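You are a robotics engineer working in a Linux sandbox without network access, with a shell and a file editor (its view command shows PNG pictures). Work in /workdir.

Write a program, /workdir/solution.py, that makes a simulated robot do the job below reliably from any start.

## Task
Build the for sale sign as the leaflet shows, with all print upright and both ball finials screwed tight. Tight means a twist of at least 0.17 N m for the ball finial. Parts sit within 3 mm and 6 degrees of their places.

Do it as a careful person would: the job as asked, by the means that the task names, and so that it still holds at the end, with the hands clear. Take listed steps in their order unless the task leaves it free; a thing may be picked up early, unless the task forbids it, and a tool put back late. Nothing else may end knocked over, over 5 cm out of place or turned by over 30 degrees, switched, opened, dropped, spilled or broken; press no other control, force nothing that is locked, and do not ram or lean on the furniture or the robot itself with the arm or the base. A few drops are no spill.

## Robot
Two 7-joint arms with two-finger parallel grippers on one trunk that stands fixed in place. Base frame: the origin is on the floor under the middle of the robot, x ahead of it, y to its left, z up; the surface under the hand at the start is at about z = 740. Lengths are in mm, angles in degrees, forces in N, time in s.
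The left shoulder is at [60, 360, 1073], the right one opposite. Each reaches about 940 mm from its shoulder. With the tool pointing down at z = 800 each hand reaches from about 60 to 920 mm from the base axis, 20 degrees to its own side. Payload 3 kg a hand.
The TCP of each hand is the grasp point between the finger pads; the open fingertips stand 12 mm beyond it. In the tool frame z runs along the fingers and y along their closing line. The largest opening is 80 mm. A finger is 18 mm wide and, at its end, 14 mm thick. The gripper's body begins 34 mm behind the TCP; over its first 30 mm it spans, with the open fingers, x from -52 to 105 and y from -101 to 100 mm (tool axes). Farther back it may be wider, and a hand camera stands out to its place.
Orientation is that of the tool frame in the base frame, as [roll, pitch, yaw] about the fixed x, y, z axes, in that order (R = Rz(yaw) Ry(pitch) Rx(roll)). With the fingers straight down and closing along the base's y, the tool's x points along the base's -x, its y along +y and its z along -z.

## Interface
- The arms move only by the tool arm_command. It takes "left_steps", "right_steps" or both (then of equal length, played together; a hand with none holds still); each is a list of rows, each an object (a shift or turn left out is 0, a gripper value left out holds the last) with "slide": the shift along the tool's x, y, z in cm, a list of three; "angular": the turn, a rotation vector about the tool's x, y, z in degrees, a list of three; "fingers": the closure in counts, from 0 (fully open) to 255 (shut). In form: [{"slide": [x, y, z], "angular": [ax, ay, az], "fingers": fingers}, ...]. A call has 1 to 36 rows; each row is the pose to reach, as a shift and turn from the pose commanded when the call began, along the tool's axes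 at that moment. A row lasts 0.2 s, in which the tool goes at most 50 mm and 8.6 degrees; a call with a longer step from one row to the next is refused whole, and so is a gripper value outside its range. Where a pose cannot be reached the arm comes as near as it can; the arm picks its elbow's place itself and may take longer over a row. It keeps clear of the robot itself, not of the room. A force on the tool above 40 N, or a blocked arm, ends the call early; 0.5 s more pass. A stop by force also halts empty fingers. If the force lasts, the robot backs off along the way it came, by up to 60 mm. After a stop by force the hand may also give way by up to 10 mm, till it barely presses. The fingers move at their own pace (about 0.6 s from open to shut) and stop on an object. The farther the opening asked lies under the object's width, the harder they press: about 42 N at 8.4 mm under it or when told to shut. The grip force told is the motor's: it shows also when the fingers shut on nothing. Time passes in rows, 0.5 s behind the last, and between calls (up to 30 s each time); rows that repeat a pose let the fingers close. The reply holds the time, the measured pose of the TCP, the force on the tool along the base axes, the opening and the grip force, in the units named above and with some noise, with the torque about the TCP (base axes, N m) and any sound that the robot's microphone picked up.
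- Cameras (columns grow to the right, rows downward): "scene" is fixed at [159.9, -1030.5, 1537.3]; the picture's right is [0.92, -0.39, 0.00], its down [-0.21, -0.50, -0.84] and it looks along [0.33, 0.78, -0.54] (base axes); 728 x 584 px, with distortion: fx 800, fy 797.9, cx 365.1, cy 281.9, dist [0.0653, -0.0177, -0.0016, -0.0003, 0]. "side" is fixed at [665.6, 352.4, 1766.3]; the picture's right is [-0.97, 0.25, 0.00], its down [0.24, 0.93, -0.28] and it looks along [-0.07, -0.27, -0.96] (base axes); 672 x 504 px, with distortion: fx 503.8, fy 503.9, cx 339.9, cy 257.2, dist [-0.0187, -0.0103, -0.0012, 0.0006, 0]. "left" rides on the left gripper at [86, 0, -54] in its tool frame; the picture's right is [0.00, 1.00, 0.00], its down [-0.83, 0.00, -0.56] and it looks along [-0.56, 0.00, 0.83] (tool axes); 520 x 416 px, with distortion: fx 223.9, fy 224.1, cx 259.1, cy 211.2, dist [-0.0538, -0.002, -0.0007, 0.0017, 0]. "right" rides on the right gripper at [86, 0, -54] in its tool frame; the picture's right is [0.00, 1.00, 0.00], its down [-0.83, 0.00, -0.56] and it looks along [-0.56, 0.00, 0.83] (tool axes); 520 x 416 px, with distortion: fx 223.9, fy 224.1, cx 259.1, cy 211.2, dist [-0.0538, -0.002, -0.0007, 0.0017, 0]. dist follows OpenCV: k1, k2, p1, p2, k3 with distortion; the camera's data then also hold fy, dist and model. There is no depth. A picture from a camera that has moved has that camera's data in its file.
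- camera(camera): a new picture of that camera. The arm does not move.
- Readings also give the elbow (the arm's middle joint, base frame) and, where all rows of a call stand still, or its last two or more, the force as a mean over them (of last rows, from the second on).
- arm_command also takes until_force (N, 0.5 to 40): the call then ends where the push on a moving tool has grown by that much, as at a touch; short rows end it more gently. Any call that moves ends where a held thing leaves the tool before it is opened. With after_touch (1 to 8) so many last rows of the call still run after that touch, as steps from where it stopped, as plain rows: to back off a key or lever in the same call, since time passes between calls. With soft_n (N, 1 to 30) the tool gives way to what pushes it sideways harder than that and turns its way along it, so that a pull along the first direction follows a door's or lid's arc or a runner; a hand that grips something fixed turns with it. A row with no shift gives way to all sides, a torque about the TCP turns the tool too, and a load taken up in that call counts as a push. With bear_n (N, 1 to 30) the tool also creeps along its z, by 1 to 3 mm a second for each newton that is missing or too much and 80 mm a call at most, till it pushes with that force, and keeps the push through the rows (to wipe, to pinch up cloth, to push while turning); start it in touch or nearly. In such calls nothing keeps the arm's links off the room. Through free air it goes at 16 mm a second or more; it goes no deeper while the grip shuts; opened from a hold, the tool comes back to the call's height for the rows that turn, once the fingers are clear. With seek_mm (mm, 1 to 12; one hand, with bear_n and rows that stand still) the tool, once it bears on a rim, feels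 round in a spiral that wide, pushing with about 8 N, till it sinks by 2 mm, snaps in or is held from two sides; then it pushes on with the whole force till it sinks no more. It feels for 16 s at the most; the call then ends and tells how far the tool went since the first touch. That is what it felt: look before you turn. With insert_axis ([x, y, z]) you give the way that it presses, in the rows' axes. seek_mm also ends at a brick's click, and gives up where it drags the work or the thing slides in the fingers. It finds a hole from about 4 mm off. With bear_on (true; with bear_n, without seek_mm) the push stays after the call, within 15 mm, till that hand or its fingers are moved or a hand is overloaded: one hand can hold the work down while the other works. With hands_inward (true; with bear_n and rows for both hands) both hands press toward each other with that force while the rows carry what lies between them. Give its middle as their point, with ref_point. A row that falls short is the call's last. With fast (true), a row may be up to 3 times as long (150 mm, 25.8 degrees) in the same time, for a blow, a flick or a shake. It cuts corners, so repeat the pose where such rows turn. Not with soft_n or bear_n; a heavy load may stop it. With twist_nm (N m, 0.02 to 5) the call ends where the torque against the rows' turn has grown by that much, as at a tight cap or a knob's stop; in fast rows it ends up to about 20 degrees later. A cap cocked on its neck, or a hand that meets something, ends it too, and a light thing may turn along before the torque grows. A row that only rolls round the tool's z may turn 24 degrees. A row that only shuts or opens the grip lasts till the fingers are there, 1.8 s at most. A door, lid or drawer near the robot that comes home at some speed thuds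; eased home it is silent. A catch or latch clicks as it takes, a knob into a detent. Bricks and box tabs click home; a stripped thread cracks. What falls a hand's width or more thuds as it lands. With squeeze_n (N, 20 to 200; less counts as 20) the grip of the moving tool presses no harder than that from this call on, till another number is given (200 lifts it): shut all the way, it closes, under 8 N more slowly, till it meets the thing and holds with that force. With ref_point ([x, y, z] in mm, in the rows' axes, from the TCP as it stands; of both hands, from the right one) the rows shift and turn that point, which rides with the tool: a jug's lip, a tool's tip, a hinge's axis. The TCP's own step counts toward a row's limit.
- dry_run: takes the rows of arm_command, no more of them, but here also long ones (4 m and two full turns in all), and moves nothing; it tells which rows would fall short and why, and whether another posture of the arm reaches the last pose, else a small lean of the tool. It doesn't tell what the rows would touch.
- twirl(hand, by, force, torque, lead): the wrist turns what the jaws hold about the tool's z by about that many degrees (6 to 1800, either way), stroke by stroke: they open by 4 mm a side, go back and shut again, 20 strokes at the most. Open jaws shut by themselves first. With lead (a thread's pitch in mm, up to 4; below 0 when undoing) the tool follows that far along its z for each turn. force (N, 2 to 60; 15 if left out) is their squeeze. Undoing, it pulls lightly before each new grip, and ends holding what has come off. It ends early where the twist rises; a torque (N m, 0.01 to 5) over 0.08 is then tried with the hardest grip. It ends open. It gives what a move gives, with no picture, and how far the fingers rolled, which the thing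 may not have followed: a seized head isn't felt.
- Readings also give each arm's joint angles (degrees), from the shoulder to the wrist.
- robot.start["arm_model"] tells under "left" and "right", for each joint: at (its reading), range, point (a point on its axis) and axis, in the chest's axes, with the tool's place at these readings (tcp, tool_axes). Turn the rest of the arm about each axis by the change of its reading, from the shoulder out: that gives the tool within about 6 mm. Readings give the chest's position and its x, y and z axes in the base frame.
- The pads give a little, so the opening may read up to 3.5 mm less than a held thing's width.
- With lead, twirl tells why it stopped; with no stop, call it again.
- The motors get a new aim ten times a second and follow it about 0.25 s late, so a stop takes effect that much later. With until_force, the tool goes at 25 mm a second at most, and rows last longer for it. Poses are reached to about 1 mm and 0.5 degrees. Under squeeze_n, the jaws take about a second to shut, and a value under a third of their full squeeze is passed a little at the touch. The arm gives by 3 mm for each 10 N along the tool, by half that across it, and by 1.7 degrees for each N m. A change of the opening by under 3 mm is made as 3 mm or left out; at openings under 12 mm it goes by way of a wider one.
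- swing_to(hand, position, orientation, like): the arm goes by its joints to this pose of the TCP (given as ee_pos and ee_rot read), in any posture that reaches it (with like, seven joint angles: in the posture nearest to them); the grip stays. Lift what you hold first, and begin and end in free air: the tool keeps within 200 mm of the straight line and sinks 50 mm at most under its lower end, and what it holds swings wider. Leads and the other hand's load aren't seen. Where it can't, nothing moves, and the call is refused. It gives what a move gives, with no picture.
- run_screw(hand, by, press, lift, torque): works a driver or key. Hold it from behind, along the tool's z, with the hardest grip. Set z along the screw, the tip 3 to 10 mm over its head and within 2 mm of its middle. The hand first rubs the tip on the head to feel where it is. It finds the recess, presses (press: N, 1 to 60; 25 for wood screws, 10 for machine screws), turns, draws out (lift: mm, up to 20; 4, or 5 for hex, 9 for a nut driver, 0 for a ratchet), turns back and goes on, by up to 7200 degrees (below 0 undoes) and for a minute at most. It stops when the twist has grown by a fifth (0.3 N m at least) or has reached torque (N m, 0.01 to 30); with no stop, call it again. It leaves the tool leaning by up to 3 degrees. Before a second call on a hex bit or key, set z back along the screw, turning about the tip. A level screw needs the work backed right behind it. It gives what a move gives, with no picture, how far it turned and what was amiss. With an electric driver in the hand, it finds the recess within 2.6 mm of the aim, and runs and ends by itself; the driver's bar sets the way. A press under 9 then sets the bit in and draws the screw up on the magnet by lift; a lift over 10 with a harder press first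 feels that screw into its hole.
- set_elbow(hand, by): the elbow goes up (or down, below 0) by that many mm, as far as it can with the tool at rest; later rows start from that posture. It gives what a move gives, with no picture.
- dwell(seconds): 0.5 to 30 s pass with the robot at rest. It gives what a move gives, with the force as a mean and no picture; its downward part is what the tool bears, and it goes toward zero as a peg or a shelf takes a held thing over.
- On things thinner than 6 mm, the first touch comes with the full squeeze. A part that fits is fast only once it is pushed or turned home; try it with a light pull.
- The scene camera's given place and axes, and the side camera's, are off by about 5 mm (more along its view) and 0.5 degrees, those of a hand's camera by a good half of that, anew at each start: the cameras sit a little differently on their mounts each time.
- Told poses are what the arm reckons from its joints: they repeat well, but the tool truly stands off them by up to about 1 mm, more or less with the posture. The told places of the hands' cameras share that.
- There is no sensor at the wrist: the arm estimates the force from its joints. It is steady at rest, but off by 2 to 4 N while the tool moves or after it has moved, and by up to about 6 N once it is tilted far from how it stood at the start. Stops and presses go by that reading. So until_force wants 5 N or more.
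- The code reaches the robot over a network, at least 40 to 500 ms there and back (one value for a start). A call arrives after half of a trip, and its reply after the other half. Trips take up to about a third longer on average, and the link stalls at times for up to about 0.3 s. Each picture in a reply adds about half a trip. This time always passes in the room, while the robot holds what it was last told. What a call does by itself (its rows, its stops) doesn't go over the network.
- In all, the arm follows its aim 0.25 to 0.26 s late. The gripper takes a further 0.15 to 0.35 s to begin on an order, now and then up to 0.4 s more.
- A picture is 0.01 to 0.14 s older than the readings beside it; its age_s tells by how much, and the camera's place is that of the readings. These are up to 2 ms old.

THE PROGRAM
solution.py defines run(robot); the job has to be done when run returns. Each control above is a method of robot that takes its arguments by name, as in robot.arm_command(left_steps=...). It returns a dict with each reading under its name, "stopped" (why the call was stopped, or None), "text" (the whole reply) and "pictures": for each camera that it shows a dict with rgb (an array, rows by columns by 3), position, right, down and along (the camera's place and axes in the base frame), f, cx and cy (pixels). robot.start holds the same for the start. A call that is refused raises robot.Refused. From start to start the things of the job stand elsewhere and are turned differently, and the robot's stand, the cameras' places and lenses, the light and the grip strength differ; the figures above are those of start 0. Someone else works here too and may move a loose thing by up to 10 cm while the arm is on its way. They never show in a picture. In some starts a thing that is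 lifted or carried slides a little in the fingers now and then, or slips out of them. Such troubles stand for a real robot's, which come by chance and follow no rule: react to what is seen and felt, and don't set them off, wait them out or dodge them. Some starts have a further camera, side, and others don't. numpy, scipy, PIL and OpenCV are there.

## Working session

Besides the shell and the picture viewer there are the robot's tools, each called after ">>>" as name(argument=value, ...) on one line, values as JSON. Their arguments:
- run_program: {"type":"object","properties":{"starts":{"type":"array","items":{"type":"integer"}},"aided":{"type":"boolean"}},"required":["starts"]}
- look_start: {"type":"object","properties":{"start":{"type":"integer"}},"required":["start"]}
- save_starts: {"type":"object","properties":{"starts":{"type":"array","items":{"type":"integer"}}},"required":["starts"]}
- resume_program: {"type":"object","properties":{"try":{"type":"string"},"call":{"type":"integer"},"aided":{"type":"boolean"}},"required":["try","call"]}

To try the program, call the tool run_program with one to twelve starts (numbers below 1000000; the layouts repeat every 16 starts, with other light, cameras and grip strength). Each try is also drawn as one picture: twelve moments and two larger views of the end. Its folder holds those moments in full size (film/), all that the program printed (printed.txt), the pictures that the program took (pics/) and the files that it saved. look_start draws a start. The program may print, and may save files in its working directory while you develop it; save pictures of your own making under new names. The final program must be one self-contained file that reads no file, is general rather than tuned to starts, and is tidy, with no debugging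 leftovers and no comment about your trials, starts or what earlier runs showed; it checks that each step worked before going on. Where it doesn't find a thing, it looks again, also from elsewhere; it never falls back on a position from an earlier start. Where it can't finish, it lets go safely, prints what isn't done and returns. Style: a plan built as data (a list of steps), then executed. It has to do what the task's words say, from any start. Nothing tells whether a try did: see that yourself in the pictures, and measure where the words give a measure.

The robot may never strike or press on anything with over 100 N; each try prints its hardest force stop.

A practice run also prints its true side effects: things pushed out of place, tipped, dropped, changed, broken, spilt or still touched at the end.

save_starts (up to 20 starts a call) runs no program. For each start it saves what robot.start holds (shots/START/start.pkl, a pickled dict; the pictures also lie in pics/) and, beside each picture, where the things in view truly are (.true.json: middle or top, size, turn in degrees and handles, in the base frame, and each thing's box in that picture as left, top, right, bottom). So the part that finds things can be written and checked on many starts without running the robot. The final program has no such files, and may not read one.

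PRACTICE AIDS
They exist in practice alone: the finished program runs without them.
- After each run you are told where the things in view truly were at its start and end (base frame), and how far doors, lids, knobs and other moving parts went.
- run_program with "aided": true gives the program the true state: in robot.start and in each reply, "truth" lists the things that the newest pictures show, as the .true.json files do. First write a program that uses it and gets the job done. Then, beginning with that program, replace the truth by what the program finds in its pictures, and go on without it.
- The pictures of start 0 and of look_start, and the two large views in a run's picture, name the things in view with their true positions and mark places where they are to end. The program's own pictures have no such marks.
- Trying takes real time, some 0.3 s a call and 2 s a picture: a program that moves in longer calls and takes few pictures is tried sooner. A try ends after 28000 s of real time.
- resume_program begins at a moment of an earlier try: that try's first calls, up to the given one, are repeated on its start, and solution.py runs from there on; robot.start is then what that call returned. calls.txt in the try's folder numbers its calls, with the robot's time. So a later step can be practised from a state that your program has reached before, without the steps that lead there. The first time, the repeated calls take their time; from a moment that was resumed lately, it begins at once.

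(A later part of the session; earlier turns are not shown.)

View /workdir/tmp/s.png

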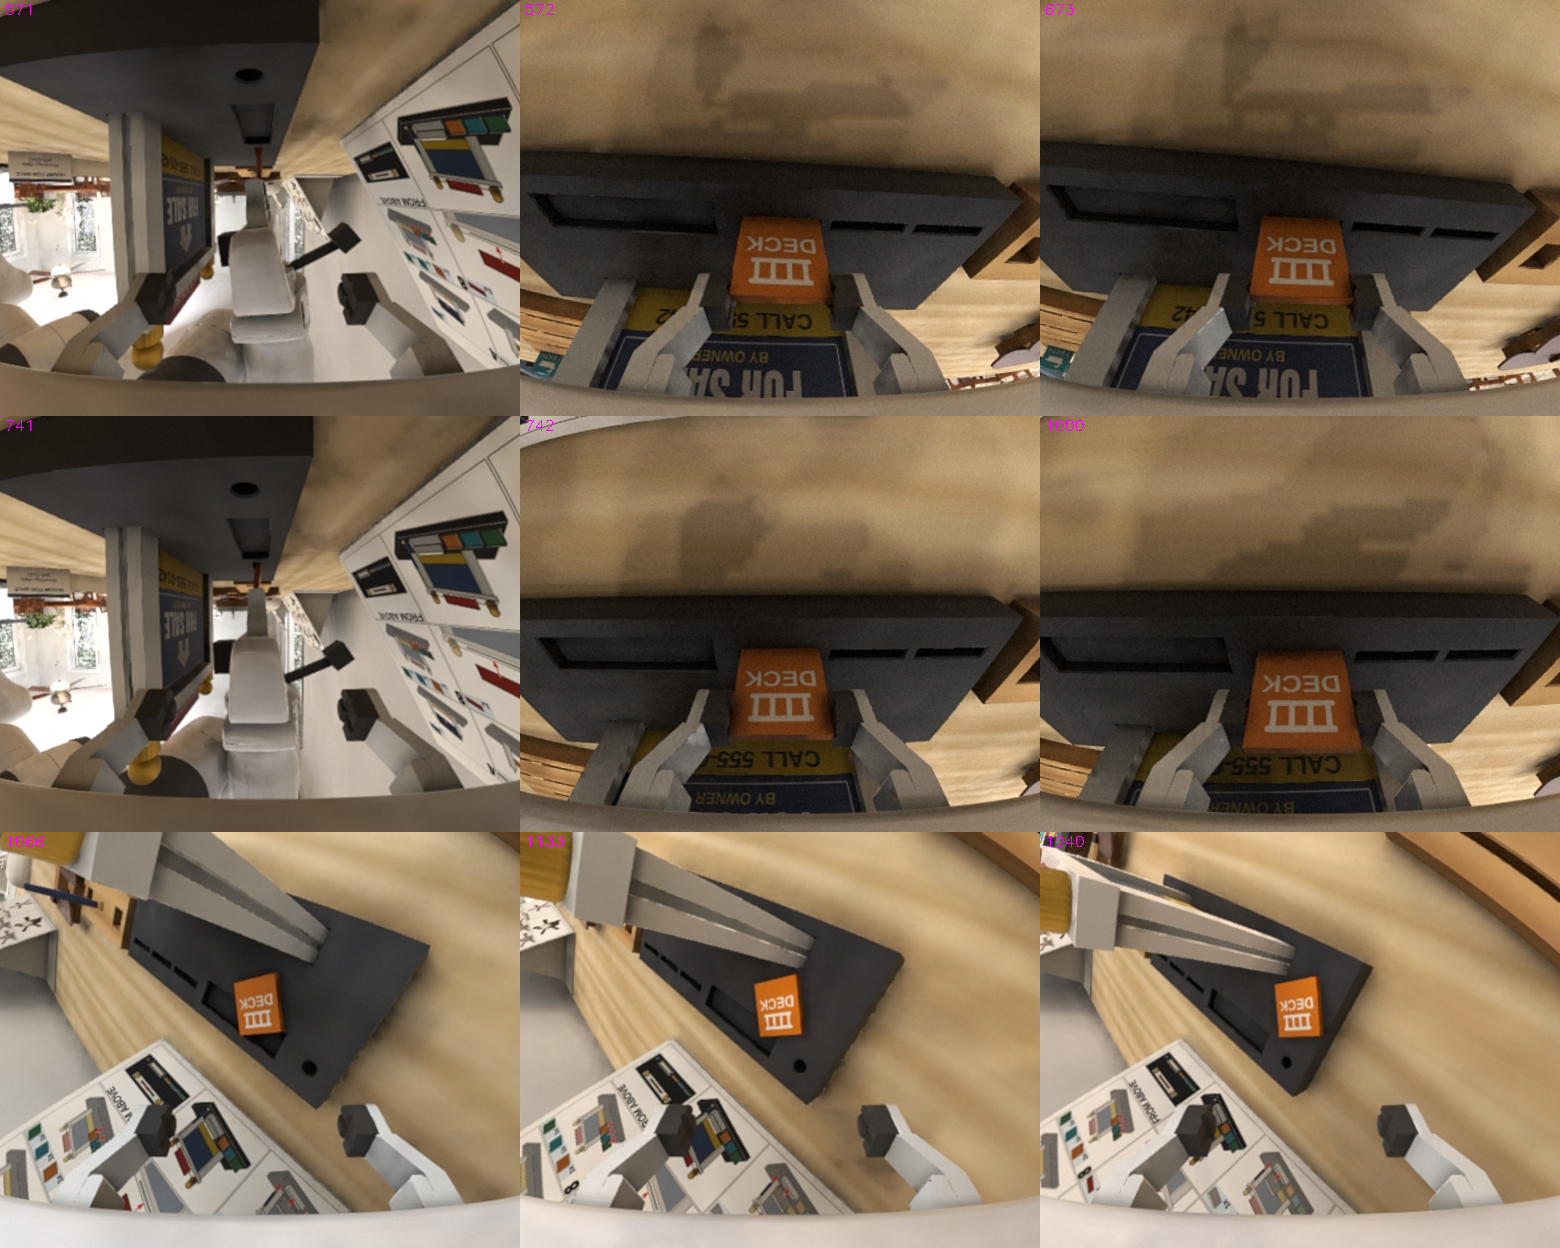

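```bash
cd /workdir; ls; wc -l src/*.py; cat src/h_builder.py
```

```text
__pycache__
dev
pics
runs
shots
solution.py
src
start0
tmp
   110 src/a_head.py
    82 src/b_kin.py
   260 src/c_parts.py
   713 src/d_planner.py
   133 src/e_views.py
   374 src/f_finding.py
   279 src/f_scene.py
   135 src/g_arm.py
   723 src/h_builder.py
  2809 total


# ---------------------------------------------------------------- getting about and looking

PARK = (330, 600, TRANSIT)
ASIDE = (470, 360, TRANSIT)
# Poses for looking over the table, for the left arm: x, y, z, yaw and lean.
SURVEY = [(440, 420, 1110, 0, 0), (660, 430, 1110, 0, 0), (660, 170, 1110, 0, 0), (440, 100, 1110, 0, 0),
          (720, 110, 1100, 180, -25), (770, 380, 1100, 180, -25)]
SECOND_SURVEY = [(480, 300, 1080, 0, -30), (540, 20, 1080, 0, -30), (620, 60, 1080, 180, -10), (830, 240, 1090, 180, -35),
                 (620, 440, 1080, 180, -10)]


def points_of(kind, at):
    return carry(at @ kind.boxes[0], np.vstack([CORNERS, CORNERS / 2]))


class Crew:
    """The two arms, with what they hold and what they know. Takes them about and has them look."""

    def __init__(self, robot):
        self.robot, self.arms = robot, {side: Arm(robot, side) for side in ("left", "right")}
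        self.scene = Scene({side: inv(arm.at) @ told_pose(robot.start["pictures"][side]) for side, arm in self.arms.items()})
        self.planner = Planner({side: arm.chain for side, arm in self.arms.items()}, self.scene.things)
        self.tones = {}                 # how the table last looked to each camera
        self.lost = {}                  # the parts that have to be looked for, and where each was last
        self.held = self.hold = None    # the part in a hand, and the Choice with which it is held

    def holding(self):
        """The arm that holds a part; the part's pose is brought up to date."""
        if self.held:
            arm = self.arms[self.hold.side]
            self.held.pose = arm.at @ inv(self.hold.grip)
            return arm

    def lose(self, part):
        self.lost[part], part.pose, part.fitted, part.steps = part.pose, None, False, ()
        part.trust = min(part.trust, TRUSTED / 5)
        if part is self.held:
            self.held = self.hold = None

    def widest(self, part, tool, openings):
        """The first of these openings at which the fingers touch nothing."""
        gaps = clearance(tool @ hand_boxes(np.minimum(openings, 80))[:, :6], self.planner.obstacles(part)[1:])
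        return min(80, next((opening for opening, gap in zip(openings, gaps) if gap > 2), openings[-1]))

    def let_go(self):
        arm, part, width = self.holding(), self.held, self.hold.width
        self.held = self.hold = None
        arm.grip(self.widest(part, arm.at, width + np.array([14, 9, FINGER_ROOM])))
        arm.lift(50, until_force=20)

    # ---- getting about

    def rise(self, arm):
        """Takes a hand straight up out of the work."""
        if arm.aim[2, 3] > TRANSIT - 25:
            return
        other, way = self.arms[other_side(arm.side)], pose(np.linspace(0, TRANSIT - arm.at[2, 3], 6)[:, None, None] * UP) @ arm.boxes()
        if other.at[2, 3] > arm.at[2, 3] and not other.width and clearance(way, other.boxes(), 30.0).min() < 25:
            self.park(other)
        load = self.held.boxes() if arm is self.holding() else NO_BOXES
        height = max(self.planner.sky() - bounds(np.concatenate([arm.hand(), load]))[0][:, 2].min(), 0)
        hover = moved(arm.aim, height * UP)
        if len(load):
            snug = clearance(load[None], self.planner.obstacles(self.held)[1:])[0] < 0
            if not arm.lift(height if snug else min(height, 25), until_force=15):
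                part = self.held
                self.let_go()
                self.lose(part)
                raise Trouble(f"the {part.name} is caught")
        arm.follow(line(arm.aim, hover) + line(hover, self.planner.perches(arm.side, hover[None])[0]))

    def park(self, arm):
        """Takes an arm to its own side, with a part no farther than the table goes; tells whether it got there."""
        home = pose(arm.own(*(ASIDE if arm.width else PARK)), pointing(arm.own(0, 45, 0)[1]))
        if apart(arm.at, home)[0] < 20:
            return True
        self.rise(arm)
        return arm.swing(home) or arm.draw_back() and arm.swing(home)

    def use(self, side):
        """One arm, with the other out of its way."""
        arm, other = self.arms[side], self.arms[other_side(side)]
        if not (self.park(other) or self.park(arm) and self.park(other)):
            raise Hitch("the arms are in each other's way")
        return arm

    def travel(self, arm, reach):
        self.rise(arm)
        if not (arm.swing(reach.perch, reach.joints) or self.park(arm) and arm.swing(reach.perch, reach.joints)):
            self.planner.shunned.append(reach.tool)
            raise Hitch(f"the {arm.side} arm cannot swing to its place")

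    # ---- looking

    def look(self, arm):
        self.holding()
        picture = self.robot.camera(camera=arm.side)["pictures"][arm.side]
        blinds = np.concatenate([arm.hand()[:6], [arm.at @ PALM], self.arms[other_side(arm.side)].boxes()])
        view = View(picture, arm.side, arm.at, self.scene.mounts, blinds, self.scene.boxes(), self.tones.get(arm.side))
        self.tones[arm.side] = view.table_tone
        compare(self, arm, blinds)  #DEV
        return view

    def free_sides(self):
        return [side for side in ("right", "left") if not self.held or side != self.hold.side]

    def tour(self, stations):
        """Views from high over the table."""
        views = []
        for side in self.free_sides():
            arm = self.use(side)
            self.rise(arm)
            arm.grip(80)
            views += [self.look(arm) for x, y, z, yaw, lean in stations if arm.swing(pose(arm.own(x, y, z), pointing(yaw, lean)))]
        return views

    def visit(self, arm, lookout):
        """Takes an open hand to a lookout; tells whether it got there."""
        self.rise(arm)
        if arm.opening < 75:
            arm.grip(80)
        return arm.swing(lookout.perch, lookout.joints) and arm.follow(line(arm.aim, lookout.hover) + line(lookout.hover, lookout.tool, 25))

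    def circle(self, points, distance, *seen, sides=None):
        """Views of some points from above and from several sides. The things `seen` are those looked at."""
        blinds = self.scene.boxes(*seen)
        plans = [(side, list(itertools.islice(self.planner.lookouts(side, points, distance, 55, blinds), 3)))
                 for side in sides or self.free_sides()]
        views = []
        for side, lookouts in sorted(plans, key=lambda plan: sum(lookout.cost - 40 for lookout in plan[1])):
            if len(views) < 3:
                views += [self.look(self.arms[side]) for lookout in lookouts if self.visit(self.use(side), lookout)]
        return views

    def close_views(self, part, at):
        return self.circle(points_of(part.kind, at), 170 + part.kind.size.max() / 3, part)

    def survey(self):
        """Finds all things, and how the cameras sit on the hands."""
        scene = self.scene
        for stations in (SURVEY, SURVEY + SECOND_SURVEY, SURVEY + SECOND_SURVEY):
            for thing in scene.things:
                thing.pose = None
            views, missing = self.tour(stations), ["base"]
            if "base" not in scene.survey(views, "base", "leaflet"):
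                for side in self.arms:
                    views += self.circle(points_of(scene.base.kind, scene.base.pose), 380, scene.base, sides=[side])
                missing = scene.survey(views, "rack", "stand", *LOOSE) if scene.calibrate(views) else missing
            log('SURVEY missing',missing,{k:(m[:3,3].round(1),rotvec(m[:3,:3]).round(2).tolist()) for k,m in scene.mounts.items()})  #DEV
            if not missing:
                self.planner.clutter = clutter_in(views, scene.boxes())
                scene.note_backdrops(views)
                return
        raise Lost("not found: " + ", ".join(missing))

    def measure(self, part, rough):
        """Takes a close look at a part that is about at a pose; tells whether it is there."""
        scene, views = self.scene, self.close_views(part, rough)
        for step, seat in scene.seats(part):
            if misfit(part.kind, rough, seat)[0] < 25:
                if scene.seated(part, [view for view in views if scene.anchor(view, seat @ part.kind.boxes)], seat):
                    part.pose, part.fitted, part.steps = seat, True, (step,)
                    return True
        last = self.lost.get(part, rough)
        part.pose = scene.identify(part, views, rough, last) if views else None
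        if part.pose is None:
            return False
        if part.holder and not np.less(misfit(part.kind, part.pose, last), (8, 10)).all():
            part.holder = None
        return True

    def expect(self, part, rough):
        """Finds a part again that has just been moved to about a pose."""
        if not self.measure(part, rough):
            part.pose = rough
            self.lose(part)
            raise Trouble(f"the {part.name} has not stayed where it was put")

    def take_stock(self):
        """Looks over the table anew, and hunts for the parts that are not where they were."""
        scene, views, unseen = self.scene, [], {}
        for stations in (SURVEY, SECOND_SURVEY, SURVEY):
            views = views[-12:] + self.tour(stations)
            holders = [holder for holder in scene.named("base", "rack", "stand") if len(scene.group(holder)) > 1]
            followed = all([scene.follow(holder, views) for holder in holders])
            for part in scene.parts():
                if part is not self.held and not scene.shows(part, views) and not scene.shows(part, self.close_views(part, part.pose)):
                    unseen[part] = vars(part).copy()
                    self.lose(part)
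            for part, last in list(self.lost.items()):
                below = [seat for _, seat in scene.seats(part) if np.linalg.norm((seat - last)[:2, 3]) < 70]
                if any(self.measure(part, rough) for rough in below + scene.traces(part, views, last)):
                    del self.lost[part]
            for part in [part for part in self.lost if part in unseen and scene.screened(part, self.lost[part])]:
                vars(part).update(unseen[part])
                del self.lost[part]
            if followed and not self.lost:
                return
        if self.lost:
            raise Lost("not found: " + ", ".join(part.name for part in self.lost))

    def watch(self, later, dip):
        """Has the free hand watch the held part, which is going to move to a pose. Returns the arms that see it."""
        arm, part = self.holding(), self.held
        observer = self.arms[other_side(arm.side)]
        there = later @ self.hold.grip
        postures = arm.chain.solve(there[None], arm.joints[None])[0][0], arm.joints
        busy = np.concatenate([link_boxes(arm.chain, joints) for joints in postures]
                              + [between(there, moved(arm.at, 60 * UP), share) @ hand_boxes(60) for share in (0, 0.3, 0.6, 1)])
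        points = points_of(part.kind, part.pose @ pose((0, 0, -8), np.diag((1, 1, min(1, 70 / part.kind.size[2])))))
        blinds = np.concatenate([self.scene.boxes(part, *self.scene.named("rod")), arm.boxes()])
        for distance in 150 + part.kind.size.max() / 2.5, 330:
            lookouts = self.planner.lookouts(observer.side, points, distance, dip + distance // 300 * 15, blinds, busy, arm.at[:3, 1])
            for lookout in itertools.islice(lookouts, 4):
                log('   lookout',round(lookout.cost,1),carry(inv(arm.at),carry(lookout.tool,LENS)))  #DEV
                if self.visit(observer, lookout):
                    return [observer, arm]
        self.park(observer)
        return [arm]

    def gauge(self, watchers, at_sign=False):
        """Measures how the held part sits between the fingers."""
        arm, part, before = self.holding(), self.held, self.hold.grip
        views = [self.look(watcher) for watcher in watchers]
        if at_sign and not self.scene.align(views, part.boxes()):
            self.planner.shunned += [watcher.at for watcher in watchers]
            raise Trouble("the sign is not where it was")
        match = self.scene.in_hand(part, views, arm.at, self.hold.width)
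        if match.score() < SEEN:
            self.planner.shunned += [watcher.at for watcher in watchers]
            raise Trouble(f"the {part.name} is not seen between the fingers")
        d = inv(arm.at) @ match.pose @ self.hold.grip  #DEV
        log('   gauge',d[:3,3],rotvec(d[:3,:3]),'s',round(match.score(),2),round(match.agreement,2),round(match.support,2))  #DEV
        part.pose = self.scene.righted(part, views, match.pose)
        self.hold = self.hold._replace(grip=inv(part.pose) @ arm.at)
        if max(apart(before, self.hold.grip)) > 7:
            raise Hitch(f"the {part.name} does not sit between the fingers as it was taken")

    def confirm(self, part, place, views):
        """Makes sure that a part sits at a place of the sign; if the views leave a doubt, by a close look."""
        scene = self.scene
        part.pose = scene.base.pose @ place
        if scene.seated(part, views, part.pose):
            return True
        views = [view for view in self.close_views(part, part.pose) if scene.anchor(view, part.boxes())]
        return scene.seated(part, views, part.pose)


# ---------------------------------------------------------------- doing the work

SNUG, TIGHT = 0.12, 0.18    # N m
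LIGHT_SQUEEZE, FIRM_SQUEEZE = 20, 30    # N
MOST_TROUBLES = 12      # in one step of the plan
MOST_MOVES = 36
# Where to try for a hole, off the place at which it is seen: along the part, across it, and its two ends across in opposite ways.
NUDGES = [(0, 0, 0), (0, 0, 0), (0, 0.7, 0), (0, -0.7, 0), (0.7, 0, 0), (-0.7, 0, 0), (0, 0, 0.65), (0, 0, -0.65),
          (0.6, 0.7, 0), (-0.6, -0.7, 0), (0.6, -0.7, 0), (-0.6, 0.7, 0), (0, 1.3, 0), (0, -1.3, 0), (1.4, 0, 0), (-1.4, 0, 0)]


def nudges(kind):
    return [flat(x, y, 0, 0 if kind.round else min(np.degrees(2 * ends / kind.size[0]), 2)) for x, y, ends in NUDGES]


class Builder(Crew):
    """Carries out the plan, looking before and after each move of a part."""

    def __init__(self, robot):
        super().__init__(robot)
        self.site = None        # where the base still has to go
        self.awkward = []       # parts that are to be set within easy reach as soon as that can be done

    # ---- picking and placing

    def take(self, part, choice):
        """Picks a part up."""
        arm, reach = self.use(choice.side), choice.reach
        log('TAKE',part.name,choice.side,round(choice.cost),'w',choice.width,choice.grip[:3,3],'z',choice.grip[:3,2],'tilt',round(np.degrees(np.arccos(-reach.tool[2,2].clip(-1,1)))))  #DEV
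        self.travel(arm, reach)
        self.planner.shunned.append(reach.tool)
< truncated lines 303-428 >
... sink','left',round(left,1),'height',round(height,1))  #DEV
            if left < 2.2:
                return True
            if step.feel:
                arm.seek()
            else:
                arm.go(self.above(place @ nudge, height + left + 1.5), 1.5, until_force=10)
        return False

    def insert(self, reach, step):
        """Puts the held part into its seat and lets go of it."""
        part, arm, place = self.held, self.holding(), inv(self.scene.base.pose) @ reach.part
        watchers = self.present(reach, step.depth + 14)
        self.gauge(watchers, True)
        self.headroom(place, step)
        arm.ease_to(self.above(place, step.depth + 7))
        self.gauge(watchers, True)
        if not (self.enter(place, step, watchers) and self.sink(place, step)):
            self.planner.shunned.append(reach.tool)
            raise Trouble(f"the {part.name} does not go in")
        self.let_go()
        part.pose = self.scene.base.pose @ place
        views = [self.look(watcher) for watcher in watchers]
        self.scene.align(views, part.boxes())
        self.park(watchers[0])
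        if not self.confirm(part, place, views):
            self.lose(part)
            raise Trouble(f"the {part.name} does not sit in its seat")
        part.fitted, part.steps = True, (step,)

    # ---- getting at parts that cannot be picked as they lie

    def pull(self, choice, shift):
        """Pinches what lies between the widely opened fingers, slides it and lets go."""
        arm, reach, opening = self.use(choice.side), choice.reach, choice.width + FINGER_ROOM
        log('PULL',shift)  #DEV
        self.travel(arm, reach)
        arm.go(reach.hover, opening=opening)
        arm.ease_to(moved(reach.tool, 20 * UP))
        if arm.go(reach.tool, 3, until_force=8):
            arm.grip(0)
            arm.go(moved(reach.tool, shift), 6, until_force=12)
            arm.grip(opening)
        arm.lift(30, 10)

    def fetch(self, part, choice, shift):
        """Slides a lying round part nearer."""
        self.pull(choice, shift)
        self.expect(part, moved(part.pose, shift))

    def tow(self, part, choice, shift):
        """Slides the rack or the stand nearer in which a part is kept."""
        self.pull(choice, shift)
        shift_along(self.scene.things, part.holder, moved(part.holder.pose, shift))
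        self.take_stock()

    def touch_down(self, arm, choice, tool):
        """Brings the fingertips down till they touch what lies under a pose; tells whether they do so about there."""
        self.planner.shunned.append(choice.reach.tool)
        arm.go(choice.reach.hover, opening=choice.width + FINGER_ROOM)
        arm.ease_to(moved(tool, 12 * UP))
        return not arm.lift(-20, 1.5, until_force=5.5) and arm.at[2, 3] < tool[2, 3] + 7

    def drag(self, part, choice, slide):
        """Slides a lying part by bearing on it with the fingertips."""
        arm, start = self.use(choice.side), choice.reach.tool
        motion = slid(part, slide.shift * (1, 1, 0), slide.angle) @ inv(part.pose)
        log('DRAG',part.name,choice.side,round(choice.cost),part.middle(),slide.shift,round(slide.angle),'tilt',round(np.degrees(np.arccos(-start[2,2].clip(-1,1)))))  #DEV
        self.travel(arm, choice.reach)
        if self.touch_down(arm, choice, start):
            arm.follow([arm.aim] * 2 + line(arm.aim, motion @ arm.aim, 3), bear_n=8, insert_axis=(-arm.aim[2, :3]).tolist())
        short = (motion @ start - arm.at)[:3, 3] * (1, 1, 0)
        arm.lift(30, 10)
        self.expect(part, slid(part, slide.shift - short, slide.angle))

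    def tip_up(self, board, wall, choice):
        """Stands a flat board up against a side of the base."""
        arm, base = self.use(choice.side), self.scene.base
        log('TIP',choice.side,round(choice.cost))  #DEV
        self.travel(arm, choice.reach)
        arm.go(choice.reach.hover, opening=80)
        wall, rot = inv(base.pose) @ wall, choice.reach.tool[:3, :3]
        if not self.scene.align([self.look(arm)], board.boxes()):
            raise Trouble("the base is not where it was")
        wall = base.pose @ wall
        path = pose(tipping(board, wall)[:, :3, 3], rot)
        if self.touch_down(arm, choice, path[0]):
            path[:, 2, 3] += arm.at[2, 3] + 0.6 - path[0, 2, 3]
            arm.follow(line(arm.aim, path[1], 4) + list(path[2:]))
        arm.lift(8, 2)
        arm.lift(30, 10)
        upright = spun(90 * wall[:3, 1]) @ board.pose[:3, :3]
        self.expect(board, board.kind.resting(upright, *(path[-1, :2, 3] + 14 * wall[:2, 0])))

    def coax(self, part):
        """Does one thing toward getting a part where it can be picked, if anything can be done; tells whether it did."""
        planner = self.planner
        means = [(planner.fetch, self.fetch), (planner.wall_by, self.tip_up), (planner.drag, self.drag)]
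        if part.holder:
            means = [(planner.tow, self.tow)] if planner.ease(part) > AWKWARD else []
        for plan, act in means:
            if way := plan(part):
                act(part, *way)
                return True
        return False

    # ---- making room

    def clear(self, part):
        """Brings an awkward part nearer or to the open table, if it can be got at now; tells whether it did."""
        planner = self.planner
        at, keep_free = (planner.base.pose, NO_BOXES) if self.site is None else (self.site, planner.sweep(self.site))
        bearable = AWKWARD if self.site is None and planner.spare("post") else 3 * AWKWARD
        starts = [start for start in planner.choices(part, [site_of(part)]) if start.reach.cost < bearable]
        ways = list(planner.relays(part, starts, *planner.outlook(part, at), keep_free, 2 * REGRIP_COST)) if starts else []
        if ways:
            start, move = min(ways, key=lambda way: way[0].cost + way[1].cost)
            self.take(part, start)
            self.set_down(move.reach)
            self.awkward.remove(part)
            return True
        pull = planner.fetch(part)
        if pull and pull[0].cost < 30:
            self.fetch(part, *pull)
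            return True
        return self.site is None and not planner.spare("post") and planner.ease(part) == np.inf and self.coax(part)

    def haul(self):
        """Slides the base to its site by the two rods."""
        base, arms, hauls = self.scene.base, list(self.arms.values()), self.planner.hauls(self.site)
        if not hauls:
            self.site = None
            return
        log('HAUL')  #DEV
        for arm in arms:
            self.park(arm)
        for arm in arms:
            self.travel(arm, hauls[arm.side])
        grips = [inv(base.pose) @ hauls[arm.side].tool for arm in arms]
        if not self.scene.align([self.look(arm) for arm in arms], base.boxes()):
            raise Trouble("the base is not where it was")
        start, shares = base.pose, np.linspace(0, 1, 37)[1:]
        together(arms, [[between(arm.aim, hauls[arm.side].hover, share) for share in shares[3::4]] for arm in arms], 40)
        if together(arms, [[between(arm.aim, start @ grip, share) for share in shares[2::3]] for arm, grip in zip(arms, grips)]):
            for arm in arms:
                arm.grip(0)
        for stage in shares.reshape(-1, 4):
            if not all(arm.pinches(8) for arm in arms):
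                break
            together(arms, [[between(start, self.site, share) @ grip for share in stage] for grip in grips])
            at = between(*(arm.at @ inv(grip) for arm, grip in zip(arms, grips)), 0.5)
            shift_along(self.scene.things, base, flat(*at[:2, 3], TABLE, yaw_of(at)))
        for arm in arms:
            arm.grip(40)
        together(arms, [[moved(arm.aim, 150 * share * UP) for share in shares[3::4]] for arm in arms])
        if not self.scene.follow(base, self.circle(points_of(base.kind, base.pose), 380, *self.planner.sign())):
            raise Trouble("the base is not where it was slid")
        if np.less(apart(base.pose, self.site), (10, 4)).all():
            self.site = None

    def review(self):
        """Notes which loose parts lie in the base's way or will be hemmed in."""
        planner = self.planner
        self.awkward = planner.hemmed_in(planner.base.pose if self.site is None else self.site)
        if self.site is not None:
            self.awkward += [part for part in planner.loose() if part not in self.awkward
                             and clearance(part.boxes()[None], planner.sweep(self.site), 20.0)[0] < 15]
        log('AWKWARD',[p.name for p in self.awkward])  #DEV

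    def make_room(self, step):
        """Does one thing that makes room for the steps to come, if any is due; tells whether it did."""
        if self.held:
            if self.held.name == step.part and self.site is None:
                return False
            self.put_away()
            return True
        self.awkward = [part for part in self.awkward if not part.fitted and (part.name != step.part or self.site is not None)]
        if any(self.clear(part) for part in list(self.awkward)):
            return True
        if self.site is not None:
            self.haul()
            return True
        return False

    def put_away(self):
        move = self.planner.put_away(self.held, self.hold)
        if not move:
            raise Lost(f"there is no place for the {self.held.name}")
        self.set_down(move.reach)

    # ---- the steps of the plan

    def fit(self, step):
        """Takes a part one stage nearer to its seat."""
        planner, seat = self.planner, self.planner.seat(step)
        if not self.held:
            routes = [(part, choice) for part in planner.spare(step.part) if (choice := planner.route(part, seat))]
            if routes:
                return self.take(*min(routes, key=lambda route: route[1].cost))
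            if any(self.coax(part) for part in planner.spare(step.part)):
                return
            self.lose(planner.spare(step.part)[0])
            raise Trouble(f"no arm has a way to bring the {step.part}")
        self.holding()
        move = planner.onward(self.held, self.hold, seat)
        log('MOVE',move and (move.goal,round(move.cost),round(np.degrees(np.arccos(-move.reach.tool[2,2].clip(-1,1)))),move.taker and (move.taker.grip[:3,3],move.taker.grip[:3,2],move.taker.width)))  #DEV
        if not move:
            self.put_away()
        elif move.goal == "seat":
            self.insert(move.reach, step)
        elif move.goal == "hand":
            self.hand_over(move.reach, move.taker)
        else:
            self.set_down(move.reach)

    def screw(self, step):
        """Turns a finial down its rod till it is tight."""
        part = next(thing for thing in self.scene.things if PLAN[PLAN.index(step) - 1] in thing.steps)
        side, reach = self.planner.upright_reach(part, part.pose, 14)
        arm, set_on = self.use(side), part.pose
        self.travel(arm, reach)
        arm.go(reach.hover, opening=45)
        arm.ease_to(reach.tool)
        snug = any(arm.twirl(1800, SNUG, LIGHT_SQUEEZE) for _ in range(6) if arm.at[2, 3] > reach.tool[2, 3] - 14)
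        log('   screwed',snug,(arm.at-reach.tool)[:3,3])  #DEV
        if snug:
            if not any(arm.twirl(120, TIGHT, FIRM_SQUEEZE) for _ in range(5)):
                print(f"The fingers slip on the {part.name} before its twist is felt to reach {TIGHT} N m.")
            for _ in range(2):
                arm.wring(pose(arm.at[:3, 3], reach.tool[:3, :3]), FIRM_SQUEEZE)
        arm.grip(45)
        arm.lift(45, 10)
        if not (snug and self.confirm(part, pose(step.seat), [])):
            part.pose = set_on
            raise Trouble(f"the {part.name} does not go down its rod")
        part.steps += (step,)

    def inspect(self):
        """Looks the finished sign over; a part that has not stayed in its seat is to be fitted anew."""
        base = self.scene.base
        views = self.circle(carry(base.pose, frame(300, 100, 60)), 330, *self.planner.sign())
        views = [view for view in views if self.scene.anchor(view, base.boxes())]
        for part in self.scene.parts():
            if not self.confirm(part, inv(base.pose) @ part.pose, views):
                self.lose(part)
        if self.lost:
            raise Trouble("a part has not stayed in its seat")

    def advance(self, step):
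        if step is None:
            self.inspect()
        elif isinstance(step, Screw):
            self.screw(step)
        elif not self.make_room(step):
            self.fit(step)

    def recover(self):
        """Gets the hands out of the work after a surprise, and learns anew how things stand."""
        for _ in range(3):
            with contextlib.suppress(Trouble):
                arm = self.holding()
                if arm and not arm.width:
                    self.lose(self.held)
                for arm in sorted(self.arms.values(), key=lambda arm: bool(arm.width)):
                    self.park(arm)
                self.take_stock()
                return self.review()
        raise Lost("the table cannot be looked over")

    def build(self):
        """Works through the plan, and last of all looks the sign over."""
        self.survey()
        site = Siting(self.planner).best()
        self.site = None if site is self.scene.base.pose else site
        log('SITE',(site-self.scene.base.pose)[:2,3],wrapped(yaw_of(site)-yaw_of(self.scene.base.pose)))  #DEV
        self.review()
        moves, troubles, reason = Counter(), Counter(), "a step makes no headway"
        while True:
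            step = next(iter(pending(self.scene.things)), None)
            moves[step] += 1
            try:
                self.advance(step)
                if step is None:
                    return
            except Hitch as hitch:
                log('HITCH',hitch)  #DEV
                reason = hitch
            except Trouble as trouble:
                log('TROUBLE',trouble)  #DEV
                print(f"Setback: {trouble}.")
                reason = trouble
                troubles[step] += 1
                self.recover()
            if troubles[step] > MOST_TROUBLES or moves[step] > MOST_MOVES:
                raise Lost(str(reason))

    def finish(self):
        """Lays down what is still held and takes the hands away."""
        for _ in range(4):
            with contextlib.suppress(Trouble, Lost):
                if self.held and self.holding().width:
                    self.put_away()
        for arm in self.arms.values():
            with contextlib.suppress(Trouble):
                self.park(arm)


def run(robot):
    robot = Spy(robot)  #DEV
    builder = Builder(robot)
    robot.builder = builder  #DEV
    try:
        builder.build()
    except (Trouble, Lost) as reason:
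        left = [f"{type(step).__name__.lower()} {step.part}" for step in pending(builder.scene.things)]
        print(f"Stopped: {reason}. Not done: {', '.join(left) or 'the last check'}.")
    builder.finish()
```

```bash
cd /workdir; sed -n 296,432p src/h_builder.py
```

```text
        arm.go(moved(tool, -3 * skimming * way), 3, until_force=6 if skimming else 8)
        grasped = (arm.at - tool)[:3, 3] @ way < 2.5
        if grasped:
            arm.grip(0)
            grasped = arm.pinches(choice.width)
        if not grasped:
            arm.grip(self.widest(part, tool, choice.width + np.array([16, 10, FINGER_ROOM])))
            arm.go(moved(arm.aim, 40 * way), until_force=20)
            self.lose(part)
            raise Trouble(f"the fingers have missed the {part.name}")
        self.planner.shunned.pop()
        part.grips.append(choice.grip)
        arm.width, part.holder = choice.width, None
        self.held, self.hold = part, choice._replace(cost=0.0, grip=choice.grip @ pose((inv(tool) @ arm.at)[:3, 3] * (1, 0, 1)))
        self.rise(arm)

    def present(self, reach, height):
        """Brings the held part to a height over its place, with the other hand watching. Returns the arms that see it."""
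        arm = self.use(self.hold.side)
        self.travel(arm, reach)
        over = moved(reach.part, height * UP) @ self.hold.grip
        high, later = max(moved(reach.hover, 25 * UP), over, key=lambda at: at[2, 3]), reach.tool @ inv(self.hold.grip)
        arm.go(high)
        if not arm.go(over, until_force=10):
            arm.lift(25)
        watchers = self.watch(later, 30)
        if watchers == [arm]:
            arm.go(moved(high, 30 * UP), until_force=10)
            watchers = self.watch(later, 20)
        return watchers

    def set_down(self, reach):
        """Sets the held part on the table."""
        part, arm = self.held, self.holding()
        self.gauge(self.present(reach, 25))
        arm.ease_to(moved(reach.part, 10 * UP) @ self.hold.grip)
        arm.lift(-16, 2, until_force=5)
        self.let_go()
        self.expect(part, reach.part)

    def hand_over(self, reach, choice):
        """Gives the held part to the other hand."""
        part, giver, taker = self.held, self.use(self.hold.side), self.arms[choice.side]
        self.travel(giver, reach)
        self.gauge(self.watch(reach.part, 15))
        tool = part.pose @ choice.grip
        if room_between(self.hold, [choice])[0] < 0.5 or apart(tool, choice.reach.tool)[1] > 15:
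            return
        back = tool @ pose((0, 0, -STAND_OFF))
        self.travel(taker, choice.reach._replace(perch=back, tool=reach.tool))
        self.planner.shunned.append(reach.tool)
        taker.grip(min(choice.width + 14, 80))
        taker.go(tool @ pose((0, 0, -70)), 20)
        grasped = taker.go(tool, until_force=8)
        if grasped:
            taker.grip(0)
        if not (grasped and taker.pinches(choice.width)):
            taker.grip(min(choice.width + 14, 80))
            taker.go(back, 15)
            raise Trouble(f"the {taker.side} hand has missed the {part.name}")
        self.planner.shunned.pop()
        width, self.hold, taker.width = self.hold.width, choice._replace(cost=0.0), choice.width
        giver.grip(min(width + 14, 80))
        giver.go(giver.aim @ pose((0, 0, -60)), until_force=14)
        giver.go(giver.aim @ pose((0, 0, 60 - STAND_OFF)), 20)
        taker.follow([taker.aim])

    def above(self, place, height):
        """The tool's pose at which the held part is at some height over a place of the sign."""
        return moved(self.scene.base.pose @ place, height * UP) @ self.hold.grip

    def headroom(self, place, step):
        """How far above its place the hand has to let go of the held part."""
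        site = Site((self.scene.base.pose @ place)[None], np.zeros(1), step.slide)
        cost, tools = self.planner.hand_room(self.held, grips_in([self.hold]), site, -1.5)
        if np.isinf(cost + self.planner.stretch(self.hold.side, tools)).all():
            raise Hitch(f"the hand cannot take the {step.part} to its seat")
        return (tools[0, 0] - self.above(place, 0))[2, 3]

    def enter(self, place, step, watchers):
        """Gets the foot of the held part into the mouth of its seat; tells whether that worked."""
        arm, part = self.holding(), self.held

        def inside():
            foot = carry(inv(self.scene.base.pose @ place) @ part.pose, frame(*part.kind.size[:2], 0))
            log('   poke',nudge[:2,3],round(yaw_of(nudge),1),'foot',foot.mean(0)-(0,0,step.depth),round(foot[:,2].max()-step.depth,1))  #DEV
            return foot[:, 2].max() < step.depth - 1.6
        for nudge in nudges(part.kind):
            self.headroom(place, step)
            arm.land(self.above(place @ nudge, step.depth + 2.5))
            arm.lift(-7.5, 1.2, until_force=5)
            self.holding()
            if step.feel and not inside():
                arm.seek()
            self.gauge(watchers, True)
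            if inside():
                return True
            poked = arm.at
            caught = not arm.lift(7, 2, until_force=12)
            if caught:
                return arm.go(poked, 2)
        return False

    def sink(self, place, step):
        """Lowers the held part from the mouth as far as the hand can follow; tells whether that worked."""
        arm, height = self.holding(), self.headroom(place, step)
        end = self.above(place, height)[2, 3]
        for nudge in nudges(self.held.kind)[1:9]:
            if arm.at[2, 3] < end + 12 or arm.lift(end + 8 - arm.at[2, 3], until_force=7):
                arm.lift(end - arm.at[2, 3] - 3 * (height < 0.1), 2, until_force=6)
            left = arm.at[2, 3] - end
            log('   sink','left',round(left,1),'height',round(height,1))  #DEV
            if left < 2.2:
                return True
            if step.feel:
                arm.seek()
            else:
                arm.go(self.above(place @ nudge, height + left + 1.5), 1.5, until_force=10)
        return False

    def insert(self, reach, step):
        """Puts the held part into its seat and lets go of it."""
        part, arm, place = self.held, self.holding(), inv(self.scene.base.pose) @ reach.part
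        watchers = self.present(reach, step.depth + 14)
        self.gauge(watchers, True)
        self.headroom(place, step)
        arm.ease_to(self.above(place, step.depth + 7))
        self.gauge(watchers, True)
        if not (self.enter(place, step, watchers) and self.sink(place, step)):
            self.planner.shunned.append(reach.tool)
            raise Trouble(f"the {part.name} does not go in")
        self.let_go()
        part.pose = self.scene.base.pose @ place
        views = [self.look(watcher) for watcher in watchers]
        self.scene.align(views, part.boxes())
        self.park(watchers[0])
        if not self.confirm(part, place, views):
```

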